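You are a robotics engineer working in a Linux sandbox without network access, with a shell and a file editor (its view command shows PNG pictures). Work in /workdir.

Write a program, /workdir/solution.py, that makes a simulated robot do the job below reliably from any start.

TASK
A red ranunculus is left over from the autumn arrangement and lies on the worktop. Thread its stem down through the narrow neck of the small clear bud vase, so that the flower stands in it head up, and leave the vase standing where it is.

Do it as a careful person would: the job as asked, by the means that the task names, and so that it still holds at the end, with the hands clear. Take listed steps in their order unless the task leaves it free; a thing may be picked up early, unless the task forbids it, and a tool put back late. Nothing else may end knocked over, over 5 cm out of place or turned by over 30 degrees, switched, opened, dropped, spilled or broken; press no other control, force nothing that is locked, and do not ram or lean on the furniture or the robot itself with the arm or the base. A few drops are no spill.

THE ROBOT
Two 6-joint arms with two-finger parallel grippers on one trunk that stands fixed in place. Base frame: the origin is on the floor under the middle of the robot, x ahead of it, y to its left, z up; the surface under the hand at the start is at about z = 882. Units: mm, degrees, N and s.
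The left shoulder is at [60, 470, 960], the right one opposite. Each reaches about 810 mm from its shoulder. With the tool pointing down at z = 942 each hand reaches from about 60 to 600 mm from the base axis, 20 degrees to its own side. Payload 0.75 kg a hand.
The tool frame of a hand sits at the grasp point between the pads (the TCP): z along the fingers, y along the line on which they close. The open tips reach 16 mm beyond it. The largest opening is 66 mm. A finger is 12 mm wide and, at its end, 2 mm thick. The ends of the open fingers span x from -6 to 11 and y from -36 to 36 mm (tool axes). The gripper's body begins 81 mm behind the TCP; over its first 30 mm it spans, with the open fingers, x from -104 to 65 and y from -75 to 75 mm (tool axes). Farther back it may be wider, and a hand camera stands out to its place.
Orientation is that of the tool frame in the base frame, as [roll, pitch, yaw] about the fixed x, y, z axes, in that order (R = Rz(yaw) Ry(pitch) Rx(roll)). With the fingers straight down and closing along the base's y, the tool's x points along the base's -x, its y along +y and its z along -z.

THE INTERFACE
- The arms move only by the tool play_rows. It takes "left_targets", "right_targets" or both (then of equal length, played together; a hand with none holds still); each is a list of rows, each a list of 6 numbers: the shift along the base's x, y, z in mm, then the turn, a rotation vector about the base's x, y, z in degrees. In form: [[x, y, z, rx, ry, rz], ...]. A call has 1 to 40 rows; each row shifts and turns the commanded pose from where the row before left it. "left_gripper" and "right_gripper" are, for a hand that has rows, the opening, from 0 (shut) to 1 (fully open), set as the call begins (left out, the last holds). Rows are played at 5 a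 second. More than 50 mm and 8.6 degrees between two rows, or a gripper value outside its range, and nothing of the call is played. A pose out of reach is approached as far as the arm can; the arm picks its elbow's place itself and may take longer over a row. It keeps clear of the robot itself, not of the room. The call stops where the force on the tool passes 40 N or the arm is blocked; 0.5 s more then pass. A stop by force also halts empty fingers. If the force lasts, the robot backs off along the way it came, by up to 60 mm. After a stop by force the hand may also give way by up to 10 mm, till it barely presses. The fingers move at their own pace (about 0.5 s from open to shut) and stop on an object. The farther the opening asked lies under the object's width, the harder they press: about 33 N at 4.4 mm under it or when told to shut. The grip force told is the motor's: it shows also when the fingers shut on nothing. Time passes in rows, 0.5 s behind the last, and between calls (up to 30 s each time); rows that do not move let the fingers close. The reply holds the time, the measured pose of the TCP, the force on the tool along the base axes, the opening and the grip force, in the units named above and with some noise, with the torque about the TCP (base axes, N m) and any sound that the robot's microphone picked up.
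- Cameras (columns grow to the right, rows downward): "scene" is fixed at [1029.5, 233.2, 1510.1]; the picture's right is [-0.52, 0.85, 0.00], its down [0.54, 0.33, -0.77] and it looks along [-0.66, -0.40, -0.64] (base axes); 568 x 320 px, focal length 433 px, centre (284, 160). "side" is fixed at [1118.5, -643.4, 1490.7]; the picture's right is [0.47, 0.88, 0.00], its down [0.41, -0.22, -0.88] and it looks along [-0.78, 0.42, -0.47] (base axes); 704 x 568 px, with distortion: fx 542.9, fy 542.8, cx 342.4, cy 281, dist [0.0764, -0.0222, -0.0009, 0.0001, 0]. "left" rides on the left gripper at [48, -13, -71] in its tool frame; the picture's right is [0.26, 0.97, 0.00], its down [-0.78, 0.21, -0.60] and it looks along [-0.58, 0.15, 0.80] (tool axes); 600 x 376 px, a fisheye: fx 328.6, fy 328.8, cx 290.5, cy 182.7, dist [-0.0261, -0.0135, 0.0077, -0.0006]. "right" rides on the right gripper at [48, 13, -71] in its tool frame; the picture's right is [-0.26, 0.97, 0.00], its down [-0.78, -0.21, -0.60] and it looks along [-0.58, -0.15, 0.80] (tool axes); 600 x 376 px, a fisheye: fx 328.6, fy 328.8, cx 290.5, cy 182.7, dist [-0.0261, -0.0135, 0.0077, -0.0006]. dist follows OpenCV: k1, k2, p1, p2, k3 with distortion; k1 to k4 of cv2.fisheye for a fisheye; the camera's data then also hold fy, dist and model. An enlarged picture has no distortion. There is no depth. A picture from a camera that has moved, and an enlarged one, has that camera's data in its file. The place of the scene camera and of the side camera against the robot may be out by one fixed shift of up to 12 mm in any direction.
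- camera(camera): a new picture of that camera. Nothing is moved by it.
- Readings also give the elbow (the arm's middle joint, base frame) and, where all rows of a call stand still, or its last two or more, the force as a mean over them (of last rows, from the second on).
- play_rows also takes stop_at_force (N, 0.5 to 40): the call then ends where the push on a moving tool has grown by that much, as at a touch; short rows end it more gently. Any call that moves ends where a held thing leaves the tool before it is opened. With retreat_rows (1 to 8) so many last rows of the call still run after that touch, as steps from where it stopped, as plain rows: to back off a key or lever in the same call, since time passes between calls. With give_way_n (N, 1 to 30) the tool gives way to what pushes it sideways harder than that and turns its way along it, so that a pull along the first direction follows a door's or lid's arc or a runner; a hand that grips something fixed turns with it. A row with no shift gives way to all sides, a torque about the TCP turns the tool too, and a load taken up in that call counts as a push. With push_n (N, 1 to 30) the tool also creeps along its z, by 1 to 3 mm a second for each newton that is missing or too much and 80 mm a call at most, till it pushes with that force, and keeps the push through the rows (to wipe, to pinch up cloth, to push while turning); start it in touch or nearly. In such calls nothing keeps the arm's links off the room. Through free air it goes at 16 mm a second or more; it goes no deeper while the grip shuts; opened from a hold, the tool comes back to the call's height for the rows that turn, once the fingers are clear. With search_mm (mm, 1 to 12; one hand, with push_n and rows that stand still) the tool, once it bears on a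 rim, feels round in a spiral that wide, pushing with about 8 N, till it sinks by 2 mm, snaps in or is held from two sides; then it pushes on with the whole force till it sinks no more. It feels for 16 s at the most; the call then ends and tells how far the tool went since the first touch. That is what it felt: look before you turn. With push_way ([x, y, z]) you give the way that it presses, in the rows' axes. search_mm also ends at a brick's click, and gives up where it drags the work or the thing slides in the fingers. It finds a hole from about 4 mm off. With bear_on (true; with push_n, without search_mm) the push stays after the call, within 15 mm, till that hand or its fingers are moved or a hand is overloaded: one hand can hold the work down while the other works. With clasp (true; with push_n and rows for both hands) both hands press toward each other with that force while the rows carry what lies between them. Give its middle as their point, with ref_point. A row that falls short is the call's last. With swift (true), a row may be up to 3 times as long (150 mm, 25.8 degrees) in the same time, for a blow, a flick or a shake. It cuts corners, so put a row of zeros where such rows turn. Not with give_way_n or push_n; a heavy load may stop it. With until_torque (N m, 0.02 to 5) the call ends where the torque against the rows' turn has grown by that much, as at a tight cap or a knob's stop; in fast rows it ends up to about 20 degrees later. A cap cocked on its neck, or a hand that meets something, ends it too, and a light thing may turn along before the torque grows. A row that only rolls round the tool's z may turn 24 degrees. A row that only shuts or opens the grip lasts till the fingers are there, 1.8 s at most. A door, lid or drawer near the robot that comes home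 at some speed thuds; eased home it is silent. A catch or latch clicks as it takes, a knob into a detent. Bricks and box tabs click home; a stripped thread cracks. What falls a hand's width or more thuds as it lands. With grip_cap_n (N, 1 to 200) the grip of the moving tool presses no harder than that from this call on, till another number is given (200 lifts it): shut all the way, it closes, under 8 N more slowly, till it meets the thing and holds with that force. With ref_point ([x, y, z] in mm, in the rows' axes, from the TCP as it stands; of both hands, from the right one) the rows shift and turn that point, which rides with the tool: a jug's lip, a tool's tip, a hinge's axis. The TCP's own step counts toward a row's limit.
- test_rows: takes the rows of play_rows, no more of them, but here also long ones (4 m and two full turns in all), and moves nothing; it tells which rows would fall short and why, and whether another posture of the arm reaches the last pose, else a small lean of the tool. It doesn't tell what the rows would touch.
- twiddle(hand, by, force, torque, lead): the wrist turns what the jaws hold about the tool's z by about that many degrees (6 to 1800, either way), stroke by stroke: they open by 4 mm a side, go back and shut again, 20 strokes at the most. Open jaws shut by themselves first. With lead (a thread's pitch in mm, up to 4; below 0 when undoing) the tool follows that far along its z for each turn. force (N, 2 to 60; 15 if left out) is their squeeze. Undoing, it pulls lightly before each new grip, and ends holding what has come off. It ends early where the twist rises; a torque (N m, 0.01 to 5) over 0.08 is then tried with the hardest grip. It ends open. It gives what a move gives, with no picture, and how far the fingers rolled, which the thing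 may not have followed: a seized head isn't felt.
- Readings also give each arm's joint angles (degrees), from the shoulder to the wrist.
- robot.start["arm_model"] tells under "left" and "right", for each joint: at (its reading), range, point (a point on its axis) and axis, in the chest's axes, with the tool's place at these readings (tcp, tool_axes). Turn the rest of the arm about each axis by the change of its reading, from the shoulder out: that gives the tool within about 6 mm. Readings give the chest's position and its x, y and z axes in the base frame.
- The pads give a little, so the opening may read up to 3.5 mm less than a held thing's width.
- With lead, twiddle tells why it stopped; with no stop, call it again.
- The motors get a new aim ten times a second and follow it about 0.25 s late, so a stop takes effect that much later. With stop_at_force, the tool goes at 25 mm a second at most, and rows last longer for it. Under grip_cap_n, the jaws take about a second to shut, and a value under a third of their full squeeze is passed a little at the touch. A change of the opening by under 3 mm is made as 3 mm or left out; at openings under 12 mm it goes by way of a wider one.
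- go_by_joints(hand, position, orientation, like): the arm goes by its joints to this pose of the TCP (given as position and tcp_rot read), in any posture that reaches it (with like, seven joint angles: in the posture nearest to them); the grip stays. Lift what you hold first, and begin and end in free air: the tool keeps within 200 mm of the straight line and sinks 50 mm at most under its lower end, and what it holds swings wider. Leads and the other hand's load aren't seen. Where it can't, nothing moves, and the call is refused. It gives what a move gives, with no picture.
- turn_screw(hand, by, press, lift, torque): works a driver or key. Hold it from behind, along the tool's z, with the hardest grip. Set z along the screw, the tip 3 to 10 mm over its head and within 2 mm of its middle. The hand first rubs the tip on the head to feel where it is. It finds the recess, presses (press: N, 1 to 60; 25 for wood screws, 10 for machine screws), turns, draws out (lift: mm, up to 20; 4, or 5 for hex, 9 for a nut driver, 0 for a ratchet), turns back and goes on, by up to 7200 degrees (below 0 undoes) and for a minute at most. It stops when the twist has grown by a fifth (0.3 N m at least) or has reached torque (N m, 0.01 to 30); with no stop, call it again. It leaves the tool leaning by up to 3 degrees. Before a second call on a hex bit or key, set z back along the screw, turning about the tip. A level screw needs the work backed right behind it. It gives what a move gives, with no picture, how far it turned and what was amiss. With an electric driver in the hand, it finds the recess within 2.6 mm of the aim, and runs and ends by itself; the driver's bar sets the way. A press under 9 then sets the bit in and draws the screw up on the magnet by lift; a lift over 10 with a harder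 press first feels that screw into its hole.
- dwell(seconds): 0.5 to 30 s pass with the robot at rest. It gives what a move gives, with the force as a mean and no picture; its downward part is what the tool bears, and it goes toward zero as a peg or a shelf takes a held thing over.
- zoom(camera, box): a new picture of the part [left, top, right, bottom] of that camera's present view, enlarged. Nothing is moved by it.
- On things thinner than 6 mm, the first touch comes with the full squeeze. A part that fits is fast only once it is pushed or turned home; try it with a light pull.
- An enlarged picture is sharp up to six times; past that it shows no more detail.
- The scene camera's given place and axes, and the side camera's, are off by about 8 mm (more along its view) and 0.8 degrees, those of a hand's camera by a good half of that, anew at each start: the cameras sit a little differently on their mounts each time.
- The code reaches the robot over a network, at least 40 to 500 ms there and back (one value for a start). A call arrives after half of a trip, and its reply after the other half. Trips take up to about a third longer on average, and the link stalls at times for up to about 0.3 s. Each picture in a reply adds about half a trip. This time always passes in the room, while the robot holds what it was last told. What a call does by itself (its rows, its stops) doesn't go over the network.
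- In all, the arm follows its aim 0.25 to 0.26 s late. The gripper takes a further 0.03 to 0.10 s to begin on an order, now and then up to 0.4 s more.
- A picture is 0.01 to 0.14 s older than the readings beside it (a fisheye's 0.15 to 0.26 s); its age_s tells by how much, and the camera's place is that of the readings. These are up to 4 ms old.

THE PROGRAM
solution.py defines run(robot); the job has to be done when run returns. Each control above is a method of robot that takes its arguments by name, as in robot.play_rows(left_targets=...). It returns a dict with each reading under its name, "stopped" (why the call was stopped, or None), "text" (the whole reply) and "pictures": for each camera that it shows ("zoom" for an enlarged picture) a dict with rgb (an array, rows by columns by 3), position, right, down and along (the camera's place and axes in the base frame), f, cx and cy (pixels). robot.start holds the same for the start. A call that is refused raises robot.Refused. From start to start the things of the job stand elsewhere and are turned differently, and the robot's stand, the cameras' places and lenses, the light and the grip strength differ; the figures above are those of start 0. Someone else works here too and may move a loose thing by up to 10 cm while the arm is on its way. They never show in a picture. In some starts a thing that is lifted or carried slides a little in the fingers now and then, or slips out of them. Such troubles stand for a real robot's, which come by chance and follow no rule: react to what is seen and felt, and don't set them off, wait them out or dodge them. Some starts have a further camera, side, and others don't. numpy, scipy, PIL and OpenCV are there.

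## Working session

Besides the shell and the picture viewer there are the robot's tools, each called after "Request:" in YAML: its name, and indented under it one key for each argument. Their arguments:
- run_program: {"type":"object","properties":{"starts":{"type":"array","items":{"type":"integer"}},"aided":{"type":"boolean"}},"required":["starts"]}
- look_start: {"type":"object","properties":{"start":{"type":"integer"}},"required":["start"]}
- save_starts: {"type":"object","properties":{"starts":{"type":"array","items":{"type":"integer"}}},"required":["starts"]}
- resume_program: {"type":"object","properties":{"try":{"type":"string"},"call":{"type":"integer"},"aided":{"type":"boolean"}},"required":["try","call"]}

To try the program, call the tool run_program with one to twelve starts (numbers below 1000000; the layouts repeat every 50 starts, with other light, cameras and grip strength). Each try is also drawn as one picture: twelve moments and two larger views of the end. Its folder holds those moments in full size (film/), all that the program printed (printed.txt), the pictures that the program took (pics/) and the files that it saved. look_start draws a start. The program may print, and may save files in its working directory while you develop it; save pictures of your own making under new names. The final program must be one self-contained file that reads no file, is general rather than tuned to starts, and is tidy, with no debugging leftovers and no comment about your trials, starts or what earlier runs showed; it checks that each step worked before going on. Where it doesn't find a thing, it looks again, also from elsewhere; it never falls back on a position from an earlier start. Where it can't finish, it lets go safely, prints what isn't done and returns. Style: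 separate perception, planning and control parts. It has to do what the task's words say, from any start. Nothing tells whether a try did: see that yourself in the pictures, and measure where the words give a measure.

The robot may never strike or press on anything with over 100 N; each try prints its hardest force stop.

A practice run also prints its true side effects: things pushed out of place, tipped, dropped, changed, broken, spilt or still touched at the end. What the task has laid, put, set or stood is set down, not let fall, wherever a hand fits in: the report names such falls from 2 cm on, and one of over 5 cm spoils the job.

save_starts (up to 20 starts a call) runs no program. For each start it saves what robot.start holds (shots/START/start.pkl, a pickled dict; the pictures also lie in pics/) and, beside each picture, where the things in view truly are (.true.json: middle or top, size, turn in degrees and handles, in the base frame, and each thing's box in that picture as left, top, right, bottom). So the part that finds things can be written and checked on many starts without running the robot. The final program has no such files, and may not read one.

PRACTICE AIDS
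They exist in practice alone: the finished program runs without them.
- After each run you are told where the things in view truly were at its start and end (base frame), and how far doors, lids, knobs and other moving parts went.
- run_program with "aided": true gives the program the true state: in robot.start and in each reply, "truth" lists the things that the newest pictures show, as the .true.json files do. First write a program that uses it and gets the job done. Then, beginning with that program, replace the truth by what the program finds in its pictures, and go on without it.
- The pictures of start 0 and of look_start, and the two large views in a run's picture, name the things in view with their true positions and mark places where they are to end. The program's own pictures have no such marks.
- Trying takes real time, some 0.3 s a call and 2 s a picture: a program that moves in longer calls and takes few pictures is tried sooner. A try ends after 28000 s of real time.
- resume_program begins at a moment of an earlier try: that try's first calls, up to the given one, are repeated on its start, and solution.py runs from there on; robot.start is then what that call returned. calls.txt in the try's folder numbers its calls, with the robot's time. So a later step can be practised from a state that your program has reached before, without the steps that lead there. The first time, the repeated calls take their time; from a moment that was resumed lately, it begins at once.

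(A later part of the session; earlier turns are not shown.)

```bash
cd /workdir; cat src/b_see.py; cat src/c_plan.py
```

```text
# ======================================================================================
# Perception
# ======================================================================================

class View:
    """A picture with its camera."""

    def __init__(self, picture, on_hand=False):
        self.rgb = np.asarray(picture["rgb"], np.float32)
        self.on_hand = on_hand
        axes = np.stack([picture["right"], picture["down"], picture["along"]], 1)
        self.pose = Pose(np.array(picture["position"], float), Rotation.from_matrix(axes).as_matrix())
        self.f = np.array([picture["f"], picture.get("fy", picture["f"])], float)
        self.centre = np.array([picture["cx"], picture["cy"]], float)
        self.size = np.array(self.rgb.shape[1::-1])
        self.fisheye = picture.get("model") == "fisheye"
        dist = np.array(picture.get("dist", np.zeros(5)), float)
        self.radial = np.r_[dist[3::-1] if self.fisheye else dist[[4, 1, 0]], 1.0]

    def with_pose(self, pose):
        other = copy.copy(self)
        other.pose = pose
        return other

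    def project(self, points):
        local = (points - self.pose.p) @ self.pose.R
        off_axis = np.maximum(norm(local[..., :2]), 1e-9)
        angle = np.minimum(np.arctan2(off_axis, local[..., 2]), 1.4 if self.fisheye else 1.0)
        r = angle if self.fisheye else np.tan(angle)
        return self.centre + self.f * local[..., :2] * (r * np.polyval(self.radial, r * r) / off_axis)[..., None]

    def rays(self, pixels):
        flat = (pixels - self.centre) / self.f
        r = seen = np.maximum(norm(flat), 1e-9)
        for _ in range(5):
            r = seen / np.polyval(self.radial, r * r)
        angle = r if self.fisheye else np.arctan(r)
        local = np.concatenate([flat * (np.sin(angle) / seen)[..., None], np.cos(angle)[..., None]], -1)
        return local @ self.pose.R.T

    def on_level(self, pixels, z):
        rays = self.rays(pixels)
        return self.pose.p + rays * ((z - self.pose.p[2]) / np.minimum(rays[..., 2], -1e-3))[..., None]

    def shows(self, points, border=0.0):
        pixels = self.project(points)
        return ((pixels >= border) & (pixels <= self.size - 1 - border)).all(-1)

    def scale(self, point):
        """Pixels to a millimetre at a point."""
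        return self.f[0] / norm(point - self.pose.p)

    def sample(self, image, points):
        return sample(image, self.project(points))

    @cached_property
    def balanced(self):
        """The colours with the cast of the bright, unclipped surfaces taken out."""
        pixels = self.rgb[::4, ::4].reshape(-1, 3)
        pixels = pixels[(pixels.max(1) < 250) & (pixels.min(1) > 0.6 * pixels.max(1))]
        if len(pixels) < 100:
            return self.rgb
        white = np.median(pixels[pixels.sum(1) >= np.median(pixels.sum(1))], axis=0)
        return self.rgb * np.clip(white.mean() / np.maximum(white, 1), 0.8, 1.25).astype(np.float32)

    @cached_property
    def green(self):
        r, g, b = np.moveaxis(cv2.GaussianBlur(self.balanced, (0, 0), 0.7), -1, 0)
        return np.clip(np.minimum(g - b, 2.5 * (g - r) + 0.08 * g) / (g + 20) / 0.25, 0, 1)

    @cached_property
    def red(self):
        r, g, b = np.moveaxis(cv2.GaussianBlur(self.balanced, (0, 0), 0.7), -1, 0)
        return np.clip(((r - 1.3 * np.maximum(g, b) - 2 * np.maximum(g - b, 0)) / (r + 15) - 0.1) / 0.2, 0, 1)

    def edges(self, blur):
        """Edges and thin lines of either contrast, as their doubled angle weighted by clearness."""
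        grey = np.log(cv2.GaussianBlur(self.rgb.mean(-1), (0, 0), max(0.6, 0.4 * blur)) + 25)
        dx, dy = (cv2.Scharr(grey, cv2.CV_32F, *order) / 32 for order in ((1, 0), (0, 1)))
        xx, yy, xy = (cv2.GaussianBlur(a, (0, 0), blur) for a in (dx * dx, dy * dy, dx * dy))
        floor = 5 * np.median(xx + yy) + 2e-5
        return np.dstack([xx - yy, 2 * xy]) / (xx + yy + floor)[..., None]

    def outline(self, points, tangents):
        """Pixels of model edge points, and the doubled angles that edges() has along such edges."""
        pixels = self.project(points)
        x, y = np.moveaxis(unit(self.project(points + 0.2 * tangents) - pixels + 1e-9), -1, 0)
        return pixels, np.stack([y * y - x * x, -2 * x * y], -1)


def sample(image, pixels):
    """Bilinear values of an image, zero outside of it."""
    flat = np.asarray(pixels, np.float32).reshape(-1, 2)
    padded = np.pad(flat, ((0, -len(flat) % 1000), (0, 0))).reshape(-1, 1000, 2)
    values = cv2.remap(image, padded, None, cv2.INTER_LINEAR, borderMode=cv2.BORDER_CONSTANT)
    return values.reshape((-1,) + image.shape[2:])[:len(flat)].reshape(pixels.shape[:-1] + image.shape[2:])


def edge_match(edges, pixels, angles, weights):
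    return ((sample(edges, pixels) * angles).sum(-1) * weights).sum(-1)


def climb(score, start, steps, rounds=4):
    """Maximise a score over a stack of parameter rows, on grids that shrink round the best."""
    best, steps = np.array(start, float), np.array(steps, float)
    for _ in range(rounds):
        trials = best + grid(*[step * np.arange(-2, 3) if step else [0.0] for step in steps])
        values = score(trials)
        best, steps = trials[values.argmax()], steps / 2
    return best, values.max()


# ----- the vase -----

RIM_POINTS = 28


def vase_edges(feet, eye):
    """Edge points of vases standing at the feet as seen from the eye: points, tangents, weights."""
    feet = np.asarray(feet, float)[..., None, :]
    to_eye = eye - feet
    facing = np.arctan2(to_eye[..., 1], to_eye[..., 0])

    def ring(angles, radius, height):
        outward = np.stack([np.cos(facing + angles), np.sin(facing + angles), 0 * (facing + angles)], -1)
        return feet + np.asarray(radius)[..., None] * outward + np.asarray(height)[..., None] * UP, outward

    parts = []
    for angles, radius, height, weight in ((np.arange(RIM_POINTS) * 2 * np.pi / RIM_POINTS, RIM_RADIUS, VASE_HEIGHT - 1, 1.0),
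                                           (np.arange(28) * np.pi / 14, VASE_RADIUS - 2, VASE_FLOOR, 0.7),
                                           (np.linspace(-1.2, 1.2, 10), VASE_RADIUS - 1.5, 1.0, 0.7)):
        points, outward = ring(angles, radius, height)
        parts.append((points, np.cross(UP, outward), np.full(points.shape[:-1], weight)))
    heights = np.arange(14.0, 143, 5)
    radius = np.interp(heights, *VASE_OUTLINE.T) - 1
    slope = (np.interp(heights + 3, *VASE_OUTLINE.T) - np.interp(heights - 3, *VASE_OUTLINE.T)) / 6
    cosine = (radius + slope * (to_eye[..., 2] - heights)) / norm(to_eye[..., :2])
    for side in (1, -1):
        points, outward = ring(side * np.arccos(np.clip(cosine, -1, 1)), radius, heights)
        parts.append((points, unit(np.cross(outward - slope[:, None] * UP, eye - points)), 1.0 * (np.abs(cosine) < 0.9)))
    points, tangents, weights = zip(*parts)
    weights = np.concatenate(weights, -1)
    return np.concatenate(points, -2), np.concatenate(tangents, -2), weights / weights.sum(-1, keepdims=True)


def vase_scores(view, edges, feet):
    points, tangents, weights = vase_edges(feet, view.pose.p)
    return edge_match(edges, *view.outline(points, tangents), weights)


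def align_on_vase(view, foot, within):
    """Find the vase so many mm about its expected place in an enlarged view.

    Returns the view with its camera moved such that the vase at the foot lies where the picture
    shows it, and how well the whole vase and its rim alone match there.
    """
    mouth = foot + (VASE_HEIGHT - 1) * UP
    scale, pivot = view.scale(mouth), view.project(mouth)
    points, tangents, weights = vase_edges(foot, view.pose.p)
    pixels, angles = view.outline(points, tangents)

    def match(edges, trials, part=slice(None)):
        roll = np.exp(1j * trials[:, 2:3])
        placed = ((pixels[part] - pivot) @ [1, 1j]) * roll * trials[:, 3:] + ((pivot + trials[:, :2]) @ [1, 1j])[:, None]
        turned = (angles[part] @ [1, 1j]) * roll ** 2
        return edge_match(edges, np.dstack([placed.real, placed.imag]), np.dstack([turned.real, turned.imag]), weights[part])

    coarse, fine = view.edges(1.5 * scale), view.edges(max(0.7 * scale, 0.8))
    shifts = np.arange(-within, within + 1, 2.0) * scale
    rolls = np.radians([-5, -2.5, 0, 2.5, 5]) if view.on_hand else [0.0]
    trials = grid(shifts, shifts, rolls, [1.0])
    best = trials[match(coarse, trials).argmax()]
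    best, whole = climb(lambda t: match(fine, t), best, [scale, scale, 0.015 if view.on_hand else 0.005, 0.012])
    rim = slice(RIM_POINTS)
    best, at_rim = climb(lambda t: match(fine, t, rim), best, [0.5 * scale, 0.5 * scale, 0, 0], 3)
    seen = view.rays(pivot + best[:2])
    wanted = unit(mouth - view.pose.p)
    R = about(wanted, -best[2]) @ turn_between(seen, wanted) @ view.pose.R
    return view.with_pose(Pose(mouth + (view.pose.p - mouth) / best[3], R)), whole, at_rim / weights[rim].sum()


# ======================================================================================
# Planning
# ======================================================================================

AXIS_Y = np.array([0.0, 1.0, 0.0])
PAD_DEPTH = 7.0                     # the stem sits this far beyond the TCP
HOLD_AT = STEM_LENGTH - 13.0        # between the leaves and the sepals
FULL_DEPTH = VASE_HEIGHT - VASE_FLOOR


class Arm:
    """Kinematics and shape of one arm. Joints are in radians, each about the +z or +y of its link."""

    def __init__(self, name, start):
        model = start["arm_model"][name]
        point = np.array(model["point"])
        self.name = name
        self.sign = np.array([model["axis"][0][2], 1, 1] * 2).round()[[0, 1, 2, 3, 4, 0]]
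        self.shoulder = np.array(start["chest position"]) + point[1]
        upper = point[3] - point[1]
        self.upper, self.fore = norm(upper), norm(point[5] - point[3])
        self.hand = norm(np.array(model["tcp"]) - point[5])
        azimuth = np.radians(model["at"][0]) * self.sign[0]
        outward = upper[0] * np.cos(azimuth) + upper[1] * np.sin(azimuth)
        self.crank = np.arctan2(outward, upper[2]) - np.radians(model["at"][1])
        self.limits = np.radians(np.delete(np.array(model["range"]), 2, 0))
        self.limits[4, 0] = np.radians(10)      # one wrist posture only, and off its singularity

    def joints(self, reading):
        return np.radians(np.delete(reading, 2)) * self.sign

    def forward(self, q):
        """Tool pose, elbow and wrist for joint angles q."""
        base = about(UP, q[..., 0])
        elbow = self.shoulder + self.upper * (base @ about(AXIS_Y, q[..., 1] + self.crank))[..., 2]
        forearm = base @ about(AXIS_Y, q[..., 1] + q[..., 2])
        wrist = elbow + self.fore * forearm[..., 2]
        R = forearm @ about(UP, q[..., 3]) @ about(AXIS_Y, q[..., 4]) @ about(UP, q[..., 5])
        return Pose(wrist + self.hand * R[..., 2], R), elbow, wrist

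    def inverse(self, pose):
        """Joint angles for tool poses, and the room to the limits of reach and joints (mm)."""
        d = pose.p - self.hand * pose.R[..., 2] - self.shoulder
        longest = self.upper + self.fore
        span = np.clip(norm(d), 60, longest - 0.01)
        lean = np.arctan2(norm(d[..., :2]), d[..., 2])
        upper = lean - np.arccos((self.upper ** 2 + span ** 2 - self.fore ** 2) / (2 * self.upper * span))
        fore = lean + np.arccos((self.fore ** 2 + span ** 2 - self.upper ** 2) / (2 * self.fore * span))
        azimuth = np.arctan2(d[..., 1], d[..., 0])
        M = np.swapaxes(about(UP, azimuth) @ about(AXIS_Y, fore), -1, -2) @ pose.R
        q = np.stack([azimuth, upper - self.crank, fore - upper + self.crank,
                      np.arctan2(M[..., 1, 2], M[..., 0, 2]), np.arccos(np.clip(M[..., 2, 2], -1, 1)),
                      np.arctan2(M[..., 2, 1], -M[..., 2, 0])], -1)
        joint_room = np.minimum(q - self.limits[:, 0], self.limits[:, 1] - q).min(-1)
        return q, np.minimum(1.5 * (longest - 5 - norm(d)), 3 * (np.degrees(joint_room) - 2))

    def boxes(self, opening):
        """The hand as boxes in the tool frame (low and high corners); the first three are the fingers."""
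        w = opening / 2
        camera = sorted(self.sign[0] * np.array([-2, 30]))
        return np.array([[[-12, -w - 8, -5], [12, w + 8, 16]],
                         [[-22, -w - 16, -35], [22, w + 16, -5]],
                         [[-33, -w - 26, -76], [33, w + 26, -35]],
                         [[-27, -75, -111], [27, 75, -76]],
                         [[-32, -30, -225], [32, 30, -111]],
                         [[-106, -26, -158], [-30, 26, -92]],
                         [[25, camera[0], -102], [66, camera[1], -70]]], float)

    def skin(self, opening):
        """Points on the boxes of the hand."""
        return np.vstack([grid(*[np.linspace(a, b, 2 + int((b - a) / 50)) for a, b in box.T])
                          for box in self.boxes(opening)])

    def links(self, elbow, wrist):
        """Balls along the upper arm and the forearm."""
        t = np.linspace(0, 1, 8)[:, None]
        upper = self.shoulder + t[2:] * (elbow - self.shoulder)[..., None, :]
        fore = elbow[..., None, :] + t * (wrist - elbow)[..., None, :]
        return np.concatenate([upper, fore], -2), 40.0

    def balls(self, q):
        """The whole arm as balls, for the other arm to keep clear of."""
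        pose, elbow, wrist = self.forward(q)
        links, radius = self.links(elbow, wrist)
        hand = pose.to_world(self.skin(66.0))
        return np.vstack([links, hand]), np.r_[np.full(len(links), radius + 10), np.full(len(hand), 20.0)]


@dataclass
class Room:
    """What an arm has to keep clear of: the worktop, the vase, the caddy and further balls."""
    vase: np.ndarray = None
    caddy: Pose = None
    others: list = field(default_factory=list)

    def plus(self, *balls):
        return replace(self, others=self.others + list(balls))

    def balls(self):
        groups = list(self.others)
        if self.vase is not None:
            heights = np.array([10, 30, 50, 80, 100, 113, 126, 140])
            groups.append((self.vase + heights[:, None] * UP, np.array([36, 36, 36, 21, 13, 13, 13, 15])))
        if not groups:
            return np.full((1, 3), 1e4), np.zeros(1)
        return np.vstack([g[0] for g in groups]), np.concatenate([g[1] for g in groups])

    def caddy_distance(self, points):
        if self.caddy is None:
            return np.full(points.shape[:-1], np.inf)
        local = self.caddy.to_local(points)
        x, y = CADDY_HALF
        body = box_distance(local, np.array([-x, -y, 0]), np.array([x, y, CADDY_HEIGHT]))
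        handle = box_distance(local, np.array([-x - 36, -y - 7, 140]), np.array([8, y + 7, 168]))
        return np.minimum(body, handle)

    def clearance(self, arm, q, opening, held=None, near_table=False):
        """Least distance of the arm, and of a flower that it holds, from the room, for a stack of q."""
        pose, elbow, wrist = arm.forward(q)
        centres, radii = self.balls()
        boxes = arm.boxes(opening)
        skin = pose.to_world(arm.skin(opening))
        links, link_radius = arm.links(elbow, wrist)
        local = pose.to_local(centres)[..., None, :]
        body = skin[..., arm.skin(opening)[:, 2] < -70, :] if near_table else skin
        gaps = [(box_distance(local, boxes[:, 0], boxes[:, 1]).min(-1) - radii).min(-1),
                (norm(links[..., None, :] - centres) - radii).min((-1, -2)) - link_radius,
                self.caddy_distance(skin).min(-1),
                self.caddy_distance(links).min(-1) - link_radius,
                body[..., 2].min(-1) - TABLE_Z,
                norm(skin[..., :2]).min(-1) - 60]
        if held is not None:
            points, sizes = held.balls()
            points = pose.to_world(points)
            gaps += [((norm(points[..., None, :] - centres) - radii).min(-1) - sizes).min(-1),
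                     (self.caddy_distance(points) - sizes).min(-1)]
            if not near_table:
                gaps.append((points[..., 2] - sizes).min(-1) - TABLE_Z)
        return np.min(gaps, axis=0)

    def margin(self, arm, pose, opening, **more):
        """The lesser of clearance and room to the arm's limits, for a stack of tool poses."""
        q, room = arm.inverse(pose)
        within = room > 0
        if within.any():
            room[within] = np.minimum(room[within], self.clearance(arm, q[within], opening, **more))
        return room

    def hides(self, eyes, targets, arm=None, q=None):
        """Whether the caddy, or the given arm, stands between each eye and any of the targets."""
        t = np.r_[np.linspace(0.02, 0.5, 25), np.linspace(0.54, 0.95, 10)][:, None, None]
        points = (targets + t * (eyes[:, None, None, :] - targets)).reshape(len(eyes), -1, 3)
        gap = self.caddy_distance(points).min(-1)
        if arm is not None:
            pose, elbow, wrist = arm.forward(q)
            boxes = arm.boxes(10.0)[1:]
            links, radius = arm.links(elbow, wrist)
            gap = np.min([gap, box_distance(pose.to_local(points)[..., None, :], boxes[:, 0], boxes[:, 1]).min((1, 2)),
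                          norm(points[..., None, :] - links).min((1, 2)) - radius], axis=0)
        return gap < 4


def joint_line(a, b):
    steps = int(np.abs(b - a).max() / np.radians(2.5)) + 2
    return np.linspace(a, b, steps)


def plan_path(room, arm, start, goal, opening, held=None):
    """Joint angles along a clear way between two postures, or None."""
    def gaps(path):
        return room.clearance(arm, path, opening, held)

    ends = gaps(np.array([start, goal]))

    def clear(path):
        places = arm.forward(path)[0].p
        from_ends = norm(places[:, None] - places[[0, -1]])
        wanted = np.minimum((ends - 3 + 0.15 * from_ends).min(-1), 35)
        return (gaps(path) >= wanted).all()

    def raised(q, by):
        pose = arm.forward(q)[0]
        inward = unit((arm.shoulder - pose.p) * [1, 1, 0])
        for back in (0, 0.4, 0.8):
            lifted, reach = arm.inverse(pose.shifted(by * (UP + back * inward)))
            if reach > 0:
                return lifted
        return q

    routes = [[raised(start, a), raised(goal, b)] for a, b in
              sorted(itertools.product((0, 60, 130, 220), repeat=2), key=sum)]
    rng = np.random.default_rng(0)
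    for spread in np.linspace(0.15, 0.8, 150):
        via = np.clip((start + goal) / 2 + spread * rng.normal(size=6) - [0, 0.3, 0.1, 0, 0, 0],
                      arm.limits[:, 0] + 0.1, arm.limits[:, 1] - 0.1)
        via[2] = max(via[2], 0.5)
        routes.append([raised(start, rng.choice([0, 80])), via, raised(goal, rng.choice([0, 80]))])
    for route in routes:
        stops = [start] + route + [goal]
        path = np.vstack([joint_line(a, b) for a, b in zip(stops, stops[1:])])
        if clear(path):
            return path
    return None


@dataclass
class Grasp:
    """A hold on the stem: where along it, leaning toward the head and rolled about it (degrees)."""
    arm: Arm
    at: float
    lean: float
    roll: float
    margin: float = 0.0

    def pose(self, stem):
        along = stem.tangent(self.at)
        down = about(along, np.radians(self.roll)) @ unit(along * along[2] - UP)
        lean = np.radians(self.lean)
        z = np.cos(lean) * down - np.sin(lean) * along
        x = np.cos(lean) * along + np.sin(lean) * down
        return Pose(stem.at(self.at) - PAD_DEPTH * z, np.stack([x, np.cross(z, x), z], 1))


def threading_poses(held, vase, depth, azimuths):
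    """Tool poses that put so much of the held stem down the middle of the neck, for each tool azimuth."""
    at_mouth = max(depth, 0.0)
    in_neck = max(at_mouth - 55.0, 0.0)
    upright = turn_between(held.at(at_mouth + 1) - held.at(in_neck), UP)
    R = about(UP, np.asarray(azimuths) - np.arctan2(upright[1, 2], upright[0, 2])) @ upright
    pin = held.at(at_mouth) + (held.at((at_mouth + in_neck) / 2) - (held.at(at_mouth) + held.at(in_neck)) / 2) / 2
    return Pose(vase + (VASE_HEIGHT + at_mouth - depth) * UP - R @ pin, R)


THREAD_DEPTHS = np.array([-20.0, 20, 60, 100, FULL_DEPTH - 6])


def plan_threading(room, arm, held, enough=30.0):
    """Tool azimuths at THREAD_DEPTHS that keep the best margin with the least turning, and that margin."""
    azimuths = np.radians(np.arange(-120, 150, 5.0))
    clear_of = replace(room, vase=None)
    poses = [threading_poses(held, room.vase, depth, azimuths) for depth in THREAD_DEPTHS]
    margins = np.array([clear_of.margin(arm, pose, 5.0) for pose in poses])
    rolls = np.array([arm.inverse(pose)[0][:, [3, 5]] for pose in poses])
    costs = np.maximum(enough - margins, 0) ** 2 / 10 - 0.05 * np.minimum(margins, 70)
    swing = np.degrees(np.abs(azimuths[:, None] - azimuths))
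    total, choices = costs[0], []
    for k in range(1, len(costs)):
        flips = np.abs(rolls[k][:, None] - rolls[k - 1]).max(-1) > np.radians(60)
        step = total + 0.1 * swing + 0.01 * swing ** 2 + 1e6 * flips
        choices.append(step.argmin(1))
        total = step.min(1) + costs[k]
    chain = [total.argmin()]
    for choice in reversed(choices):
        chain.insert(0, choice[chain[0]])
    return azimuths[chain], margins[np.arange(len(chain)), chain].min()


def pick_margin(room, grasp, stem, opening=30.0):
    pose = grasp.pose(stem)
    above = Pose.stack([pose.shifted(h * UP) for h in (0, 25, 50)])
    return room.margin(grasp.arm, above, opening, near_table=True).min()


def plan_grasp(room, arms, stem, enough=28.0):
    """The hold under the head with the best margin for both picking and threading."""
    best, best_value = None, -np.inf
    options = sorted(itertools.product((0, 10, 18, 25, 30), (0, -15, 15, -30, 30, -42, 42)),
                     key=lambda o: awkwardness(*o))
    for (lean, roll), arm in itertools.product(options, arms):
        grasp = Grasp(arm, HOLD_AT, lean, roll)
        grasp.margin = min(pick_margin(room, grasp, stem), enough)
        if grasp.margin < 0 or grasp.margin - awkwardness(lean, roll) <= best_value:
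            continue
        grasp.margin = min(grasp.margin, plan_threading(room, arm, stem.seen_from(grasp.pose(stem)))[1])
        if grasp.margin - awkwardness(lean, roll) > best_value:
            best, best_value = grasp, grasp.margin - awkwardness(lean, roll)
    return best


def awkwardness(lean, roll):
    """What a leaning or rolled hold costs, in mm of margin."""
    return 0.05 * abs(lean) + 0.6 * max(lean - 18, 0) + 0.12 * abs(roll) + 0.3 * max(abs(roll) - 30, 0)


def camera_poses(mount, eyes, target, raise_by=0.0):
    """Tool poses, fingers down, that put the hand's camera at the eyes and aim it at the target."""
    along = unit(target - eyes)
    down = unit(UP - along * along[..., 2:])
    R = np.stack([np.cross(down, along), down, along], -1) @ about([1.0, 0, 0], -raise_by) @ mount.R.T
    return Pose(eyes - R @ mount.p, R)
```

```bash
cd /workdir; cat src/d_ctrl.py; cat src/x_pre.py; cat src/x_body.py; cat src/x_collect.py; cat tools/common.py
```

```text
# ======================================================================================
# Control
# ======================================================================================

class Trouble(Exception):
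    """A step did not work; the job looks again and starts over from what it finds."""


class Machine:
    """The robot, with its latest readings."""

    def __init__(self, robot):
        self.robot = robot
        self.readings = robot.start

    def call(self, control, **arguments):
        try:
            reply = getattr(self.robot, control)(**arguments)
        except self.robot.Refused as refusal:
            raise Trouble(f"{control} was refused: {refusal}") from refusal
        if "left_position" in reply:
            self.readings = reply
        return reply


class Hand:
    """Moves one arm. Its soft joints lag behind their commands by a band of friction and sag,
    so the command is kept at that edge of the band toward which each joint has to go."""

    def __init__(self, machine, name):
        self.machine, self.name = machine, name
        self.arm = Arm(name, machine.robot.start)
        picture = machine.robot.start["pictures"][name]
        axes = np.stack([picture["right"], picture["down"], picture["along"]], 1)
        self.mount = Pose(self.pose.to_local(np.array(picture["position"])),
                          Rotation.from_matrix(self.pose.R.T @ axes).as_matrix())
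        self.command = None
        self.band = self.usual_band(self.q)

    def read(self, what):
        return self.machine.readings[f"{self.name}_{what}"]

    @property
    def pose(self):
        return Pose(np.array(self.read("position")),
                    Rotation.from_euler("xyz", self.read("tcp_rot"), degrees=True).as_matrix())

    @property
    def q(self):
        return self.arm.joints(self.read("joint angles"))

    @property
    def width(self):
        return self.read("width")

    @staticmethod
    def usual_band(q):
        """Reading less command, for joints that rise and for joints that fall."""
        return np.radians([[-0.15, 0.3, 0.0, -0.2, -0.1, -0.15],
                           [0.15, 1.7 + 0.025 * np.degrees(q[1]), 0.7, 0.1, 0.35, 0.15]])

    def take_command(self):
        """Make the commanded pose known by giving one outright, where the arm stands."""
        self.band = self.usual_band(self.q)
        command = self.q - self.band.mean(0)
        pose = self.arm.forward(command)[0]
        self.machine.call("go_by_joints", hand=self.name, position=pose.p.tolist(),
                          orientation=Rotation.from_matrix(pose.R).as_euler("xyz", degrees=True).tolist(),
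                          like=self.read("joint angles"))
        self.command = command

    def play(self, rows, opening=None, **options):
        if opening is not None:
            options[f"{self.name}_gripper"] = float(np.clip(opening / 66.0, 0, 1))
        for first in range(0, len(rows), 40):
            chunk = np.round(rows[first:first + 40], 4).tolist()
            reply = self.machine.call("play_rows", **{f"{self.name}_targets": chunk}, **options)
            if reply["stopped"] or any(self.name in key and "reach" in key for key in reply):
                self.command = None
                raise Trouble(f"the {self.name} arm did not get there: {reply['stopped'] or 'out of reach'}")

    def grip(self, opening, rows=1, **options):
        self.play(np.zeros((rows, 6)), opening, **options)

    def rows_along(self, commands, pace):
        """Rows through joint commands at an even pace (mm a row), easing in and out."""
        poses = self.arm.forward(commands)[0]
        turns = np.degrees(norm(rotvec(poses.R[1:] @ np.swapaxes(poses.R[:-1], 1, 2))))
        lengths = np.maximum(norm(np.diff(poses.p, axis=0)), 5 * turns) + 1e-6
        travelled = np.r_[0, np.cumsum(lengths)]
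        count = int(travelled[-1] / pace) + 2
        speed = np.minimum(np.minimum(np.arange(count), np.arange(count)[::-1]) + 1, 2.0)
        stops = np.r_[0, np.cumsum(speed)] / speed.sum() * travelled[-1]
        poses = self.arm.forward(np.stack([np.interp(stops, travelled, joint) for joint in commands.T], 1))[0]
        return np.hstack([np.diff(poses.p, axis=0), np.degrees(rotvec(poses.R[1:] @ np.swapaxes(poses.R[:-1], 1, 2)))])

    def follow(self, path, pace, **options):
        """Take the joints along a path that begins near where they are."""
        if self.command is None:
            self.take_command()
        before = self.q
        lag = before - self.command
        band = np.array([np.minimum(self.band[0], lag), np.maximum(self.band[1], lag)])
        commands, heading = [self.command], np.zeros(6)
        for last, q in zip(np.vstack([before, path]), path):
            self.band = band + self.usual_band(q) - self.usual_band(before)
            lag = np.clip(lag - 12 * (q - last), *self.band)
            heading = 0.7 * heading + (q - last)
            commands.append(q - lag)
        self.play(self.rows_along(np.array(commands), pace), **options)
        self.command = commands[-1]
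        at_edge = np.array([(lag <= self.band[0]) & (heading > 0), (lag >= self.band[1]) & (heading < 0)])
        moved = np.abs(self.q - before) > np.radians(0.25)
        self.band = np.where(at_edge & moved, self.q - self.command, self.band)

    def move(self, pose, pace=10.0, **options):
        """Go straight to a pose near by."""
        here = self.pose
        twist = rotvec(pose.R @ here.R.T)
        t = np.linspace(0, 1, int(max(norm(pose.p - here.p), 200 * norm(twist)) / 5) + 2)[1:, None]
        path, room = self.arm.inverse(Pose(here.p + t * (pose.p - here.p), turn(t * twist) @ here.R))
        if room[-1] < -6 or np.abs(np.diff(np.vstack([self.q, path]), axis=0)).max() > np.radians(25):
            raise Trouble(f"the {self.name} arm cannot go straight there")
        self.follow(path, pace, **options)

    def settle(self, pose, point=np.zeros(3), within=1.5, tries=3):
        """Go on toward a pose until a point of the tool frame reads where it should."""
        for _ in range(tries):
            if norm(pose.to_world(point) - self.pose.to_world(point)) < within:
                return
            self.move(pose)

    def travel(self, room, pose, held=None, pace=28.0):
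        """Go to a pose through free air, round the things of the room."""
        goal, reach = self.arm.inverse(pose)
        path = plan_path(room, self.arm, self.q, goal, max(self.width, 5.0), held) if reach > -6 else None
        if path is None:
            raise Trouble(f"no clear way for the {self.name} arm")
        self.band = self.usual_band(self.q)
        self.follow(path, pace)


import pickle
def truth(reply):
    return {t['name']: t for t in reply['truth'] if 'centre' in t}

def zoom_at(m, cam, base, pt, half):
    p = m.call('camera', camera=cam)['pictures'][cam] if base is None else base
    d = np.array(pt) - p['position']
    l = np.array([d @ p['right'], d @ p['down'], d @ p['along']])
    if p.get('model') == 'fisheye':
        th = np.arctan2(norm(l[:2]), l[2]); uv = l[:2] / norm(l[:2]) * th
    else: uv = l[:2] / l[2]
    u, v = uv * p['f'] + [p['cx'], p['cy']]
    h = p['f'] * half / norm(l)
    try:
        return m.call('zoom', camera=cam, box=[int(u - h), int(v - h), int(u + h), int(v + h)])
    except Trouble as e: print(e)

def run(robot):
    log = []
    m = Machine(robot)
    call = m.call
    def rec(control, **a):
        r = call(control, **a)
        log.append((control, a, {k: v for k, v in r.items() if k != 'text'}))
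        return r
    m.call = rec
    try:
        L, Rh = Hand(m, 'left'), Hand(m, 'right')
        T = truth(robot.start)
        f = np.array(T['ranunculus']['centre']); v = np.array(T['bud vase']['centre']); c = np.array(T['food waste caddy']['centre'])
        v[2] = c[2] = TABLE_Z
        stem = Stem(lying_nodes(f[0] - 60, f[1] + 49, np.radians(140.6), 10.0))
        room = Room(v, Pose(c, np.eye(3)))
        def e(h, gp, tag): print(f"{tag:10s}", m.readings['t'], (h.pose.p - gp.p).round(1), np.degrees(h.q - h.arm.inverse(gp)[0]).round(1), h.width)
        H = Rh
        gp = Grasp(H.arm, 100, 0, 0).pose(stem)
        H.travel(room.plus(L.arm.balls(L.q)), gp.shifted(50 * UP)); e(H, gp.shifted(50 * UP), 'travel')
        H.grip(50)
        for s in (100, 112, 122, 130, 138, 146, 152, 158, 164):
            gp = Grasp(H.arm, s, 0, 0).pose(stem)
            if s == 100: H.move(gp.shifted(15 * UP)); e(H, gp.shifted(15 * UP), 'above')
            H.move(gp); e(H, gp, f's{s}')
            H.settle(gp); e(H, gp, 'settled')
            H.grip(0, 8, grip_cap_n=6); print('WIDTH', s, H.width)
            zoom_at(m, 'scene', robot.start['pictures']['scene'], gp.p, 60)
            H.grip(45, 3)
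    finally:
        pickle.dump((robot.start, log), open('log.pkl', 'wb'))


import pickle
def truth(reply):
    return {t['name']: t for t in reply['truth'] if 'centre' in t}

def zoom_at(m, cam, base, pt, half):
    p = m.call('camera', camera=cam)['pictures'][cam] if base is None else base
    d = np.array(pt) - p['position']
    l = np.array([d @ p['right'], d @ p['down'], d @ p['along']])
    if p.get('model') == 'fisheye':
        th = np.arctan2(norm(l[:2]), l[2]); uv = l[:2] / norm(l[:2]) * th
    else: uv = l[:2] / l[2]
    u, v = uv * p['f'] + [p['cx'], p['cy']]
    h = p['f'] * half / norm(l)
    try:
        return m.call('zoom', camera=cam, box=[int(u - h), int(v - h), int(u + h), int(v + h)])
    except Trouble as e: print(e)

def run(robot):
    log = []
    m = Machine(robot)
    call = m.call
    def rec(control, **a):
        r = call(control, **a)
        log.append((control, a, {k: v for k, v in r.items() if k != 'text'}))
        return r
    m.call = rec
    try:
        L, Rh = Hand(m, 'left'), Hand(m, 'right')
        T = truth(robot.start)
        f = np.array(T['ranunculus']['centre']); v = np.array(T['bud vase']['centre']); c = np.array(T['food waste caddy']['centre'])
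        v[2] = c[2] = TABLE_Z
        stem = Stem(lying_nodes(f[0] - 60, f[1] + 49, np.radians(140.6), 10.0))
        room = Room(v, Pose(c, np.eye(3)))
        g = plan_grasp(room, [L.arm], stem)
        print('grasp', g.lean, g.roll, g.margin)
        def err(h, p, tag): print(tag, (h.pose.p - p.p).round(1), np.degrees(rotvec(h.pose.R @ p.R.T)).round(1), np.round(h.read('contact_force')), h.width)
        mouth = v + 149 * UP
        eyeA = np.array([480., -260, 1130]); eyeB = np.array([330., -150, 1090])
        pa = camera_poses(Rh.mount, eyeA, mouth); pb = camera_poses(Rh.mount, eyeB, mouth)
        print(Rh.arm.inverse(pa)[1], Rh.arm.inverse(pb)[1])
        Rh.travel(room.plus(L.arm.balls(L.q)), pa); err(Rh, pa, 'obs')
        m.call('camera', camera='right')
        gp = g.pose(stem)
        L.travel(room.plus(Rh.arm.balls(Rh.q)), gp.shifted(70 * UP)); err(L, gp.shifted(70 * UP), 'pre')
        for h in (70, 30, 0):
            if h == 0: L.grip(30)
            L.follow([gp.shifted(h * UP)], 12); err(L, gp.shifted(h * UP), f'h{h}')
            L.settle(gp.shifted(h * UP)); err(L, gp.shifted(h * UP), f'h{h} settled')
            m.call('camera', camera='left')
        zoom_at(m, 'side', robot.start['pictures']['side'], gp.p, 70)
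        L.grip(0, 6, grip_cap_n=15); err(L, gp, 'shut')
        m.call('camera', camera='left')
        L.follow([gp.shifted(60 * UP)], 10); err(L, gp.shifted(60 * UP), 'lift')
        held = stem.seen_from(gp)
        az, mg = plan_threading(room, L.arm, held); print(np.degrees(az), mg)
        top = threading_poses(held, v, -35, az[0])
        L.travel(room.plus(Rh.arm.balls(Rh.q)), top, held); err(L, top, 'top')
        L.settle(top); err(L, top, 'top')
        m.call('camera', camera='left')
        base = m.call('camera', camera='right')['pictures']['right']
        zoom_at(m, 'right', base, mouth + 20 * UP, 130)
        for cam in ('scene', 'side'): zoom_at(m, cam, robot.start['pictures'][cam], mouth + 20 * UP, 130)
        Rh.travel(room.plus(L.arm.balls(L.q)), pb)
        base = m.call('camera', camera='right')['pictures']['right']
        zoom_at(m, 'right', base, mouth + 20 * UP, 130)
        for d in ([2, 0, 0], [2, 0, 0], [-2, 0, 0], [-2, 0, 0], [0, 2, 0], [0, 2, 0], [0, -2, 0], [0, -2, 0], [0, 0, -5], [0, 0, -5]):
            p0 = L.pose
            L.play(np.array([d + [0, 0, 0]], float)); err(L, p0, str(d))
    finally:
        pickle.dump((robot.start, log), open('log.pkl', 'wb'))
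import sys,json,glob,pickle,cv2,os,numpy as np
sys.path.insert(0,'/workdir')
src=''.join(open(f'/workdir/src/{n}.py').read() for n in ('a_head','b_see','c_plan','d_ctrl'))
open('/workdir/tools/lib.py','w').write(src)
from lib import *
np.set_printoptions(linewidth=200,suppress=True,precision=2)
def load(png):
    p=json.load(open(png[:-4]+'.json')); p['rgb']=cv2.imread(png)[...,::-1]
    return View(p,on_hand=p['position'][2]<1390)
def layout(i):
    th={}
    for f in glob.glob(f'/workdir/shots/{i%50}/pics/*.true.json'):
        for t in json.load(open(f))['things']:
            if 'centre' in t and not(t['name']=='ranunculus' and t['centre'][0]>800): th[t['name']]=np.array(t['centre'])
    v,c=th['bud vase'],th['food waste caddy']; v[2]=c[2]=TABLE_Z
    return th['ranunculus'],v,c
def bgr(v): return np.ascontiguousarray(v.rgb[...,::-1]).astype(np.uint8)
def dots(im,px,col=(0,0,255),r=1):
    for u in px.reshape(-1,2): cv2.circle(im,tuple(np.round(u*8).astype(int)),r*8,col,-1,cv2.LINE_AA,3)
def sheet(path,ims,n,H):
    ims=[cv2.resize(i,(int(i.shape[1]*H/i.shape[0]),H),interpolation=cv2.INTER_AREA) for i in ims]
    rows=[np.hstack(ims[i:i+n]) for i in range(0,len(ims),n)]
    W=max(r.shape[1] for r in rows)
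    cv2.imwrite(path,np.vstack([np.pad(r,((0,0),(0,W-r.shape[1]),(0,0))) for r in rows]))
```

```bash
cd /workdir; for r in runs/*; do echo $r; ls $r/pics/*.png | xargs -n1 basename | tr '\n' ' '; echo; done; cat tools/t1.py; cat tools/cat.py; ls view; cat shots/0/pics/*scene*.true.json | head -c 2500
```

```text
runs/003_start5
000_left.png 000_right.png 000_scene.png 000_side.png 001_zoom.png 002_zoom.png 003_zoom.png 004_zoom.png 
runs/004_start0
000_left.png 000_right.png 000_scene.png 000_side.png 003_zoom.png 006_zoom.png 008_zoom.png 011_zoom.png 
runs/005_start0
000_left.png 000_right.png 000_scene.png 000_side.png 003_right.png 010_left.png 016_left.png 024_left.png 025_zoom.png 027_left.png 036_left.png 037_right.png 038_zoom.png 039_zoom.png 040_zoom.png 043_right.png 044_zoom.png 
runs/005_start5
000_left.png 000_right.png 000_scene.png 000_side.png 003_right.png 010_left.png 016_left.png 023_left.png 024_zoom.png 027_left.png 035_left.png 036_right.png 037_zoom.png 038_zoom.png 039_zoom.png 041_right.png 043_zoom.png 
runs/006_start5
000_left.png 000_right.png 000_scene.png 000_side.png 
runs/007_start5
000_left.png 000_right.png 000_scene.png 000_side.png 
runs/008_start0
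000_left.png 000_right.png 000_scene.png 000_side.png 
runs/008_start14
000_left.png 000_right.png 000_scene.png 000_side.png 
runs/008_start16
000_left.png 000_right.png 000_scene.png 000_side.png 
runs/009_start29
000_left.png 000_right.png 000_scene.png 000_side.png 013_zoom.png 022_zoom.png 027_zoom.png 036_zoom.png 042_zoom.png 047_zoom.png 052_zoom.png 057_zoom.png 062_zoom.png 
from common import *
import time
ims=[]
for f,i in [('003_start5/pics/004',5),('003_start5/pics/002',5)]+[(f'005_start0/pics/0{k}',0) for k in(38,39,40,44)]+[(f'005_start5/pics/0{k}',5) for k in(37,38,39,43)]:
    v=load(f'runs/{f}_zoom.png'); foot=layout(i)[1]; t=time.time()
    a,w,r=align_on_vase(v,foot,40)
    print(f,v.size,round(w,2),round(r,2),'rot',np.degrees(rotvec(a.pose.R@v.pose.R.T)),'pos',a.pose.p-v.pose.p,round(time.time()-t,2))
    if len(ims)<2:
        im=bgr(v); px=a.project(vase_edges(foot,a.pose.p)[0]); lo=(px.min(0)-15).astype(int).clip(0);hi=(px.max(0)+15).astype(int)
        k=700/(hi[1]-lo[1]); im=cv2.resize(im[lo[1]:hi[1],lo[0]:hi[0]],None,fx=k,fy=k,interpolation=cv2.INTER_CUBIC); dots(im,(px-lo+.5)*k-.5); ims.append(im)
sheet('view/a.png',ims,2,700)
import cv2,sys,numpy as np
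out=sys.argv[1]; n=int(sys.argv[2]); H=int(sys.argv[3])
ims=[cv2.imread(f) for f in sys.argv[4:]]
ims=[cv2.resize(i,(int(i.shape[1]*H/i.shape[0]),H),interpolation=cv2.INTER_AREA) for i in ims]
rows=[np.hstack(ims[i:i+n]) for i in range(0,len(ims),n)]
W=max(r.shape[1] for r in rows)
cv2.imwrite(out,np.vstack([np.pad(r,((0,0),(0,W-r.shape[1]),(0,0))) for r in rows]))
a.png
b.png
m1.png
m2.png
{"time_s": 0.0, "things": [{"name": "ranunculus", "centre": [510.0, -31.0, 893.0], "size": [46.0, 49.0, 190.0], "yaw": 115.0, "tilt": 83, "foot_top_z": [858.0, 928.0], "box": [256, 197, 349, 239]}, {"name": "bud vase", "top": [601.0, 129.0, 892.0], "size": [47.0, 47.0], "yaw": -36.0}, {"name": "food waste caddy handle", "centre": [436.0, 300.0, 1033.0], "handles": [[403.0, 300.0, 1031.0]], "moves": "turns", "axis": [0.0, 1.0, 0.0], "pivot": [530.0, 300.0, 1040.0], "now": -94.0, "shut_open": [-94.0, 94.0], "box": [425, 171, 454, 220]}, {"name": "food waste caddy lid", "centre": [531.0, 300.0, 1075.0], "handles": [[631.0, 300.0, 1073.0]], "moves": "turns", "axis": [0.0, -1.0, 0.0], "pivot": [435.0, 300.0, 1069.0], "now": -0.0, "shut_open": [0.0, 108.0], "box": [425, 168, 568, 309]}, {"name": "food waste caddy", "centre": [530.0, 300.0, 974.0], "size": [216.0, 190.0, 188.0], "yaw": 90.0, "tilt": 0, "foot_top_z": [880.0, 1068.0], "box": [415, 235, 568, 320]}, {"name": "bud vase", "centre": [601.0, 129.0, 955.0], "size": [69.0, 69.0, 150.0], "yaw": -36.0, "tilt": 0, "foot_top_z": [880.0, 1030.0], "box": [340, 231, 386, 318]}]}
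```

View /workdir/start0/pics/000_side.png

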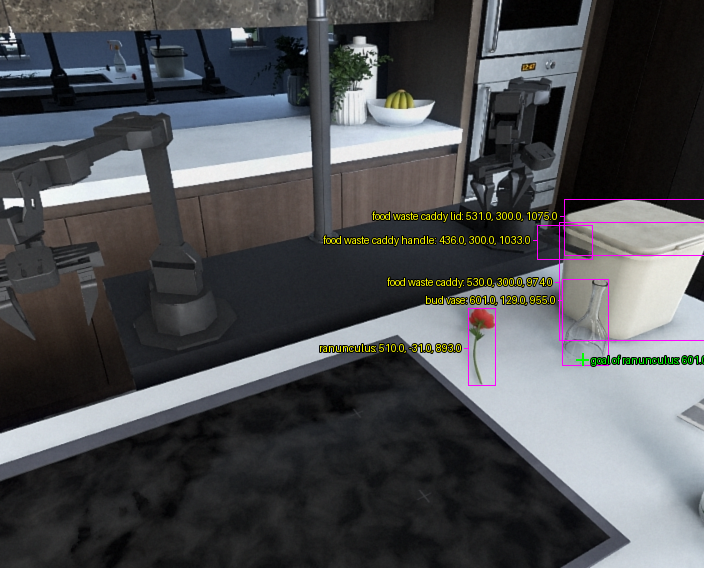

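```bash
cd /workdir; python tools/cat.py view/a.png 4 400 runs/005_start0/pics/0{38,39,40,44}_zoom.png runs/005_start5/pics/0{37,38,39,43}_zoom.png; python tools/cat.py view/b.png 2 500 runs/003_start5/pics/00{1,2,3,4}_zoom.png; nproc; free -g
```

```text
2
               total        used        free      shared  buff/cache   available
Mem:               3           0           3           0           0           3
Swap:              0           0           0
```

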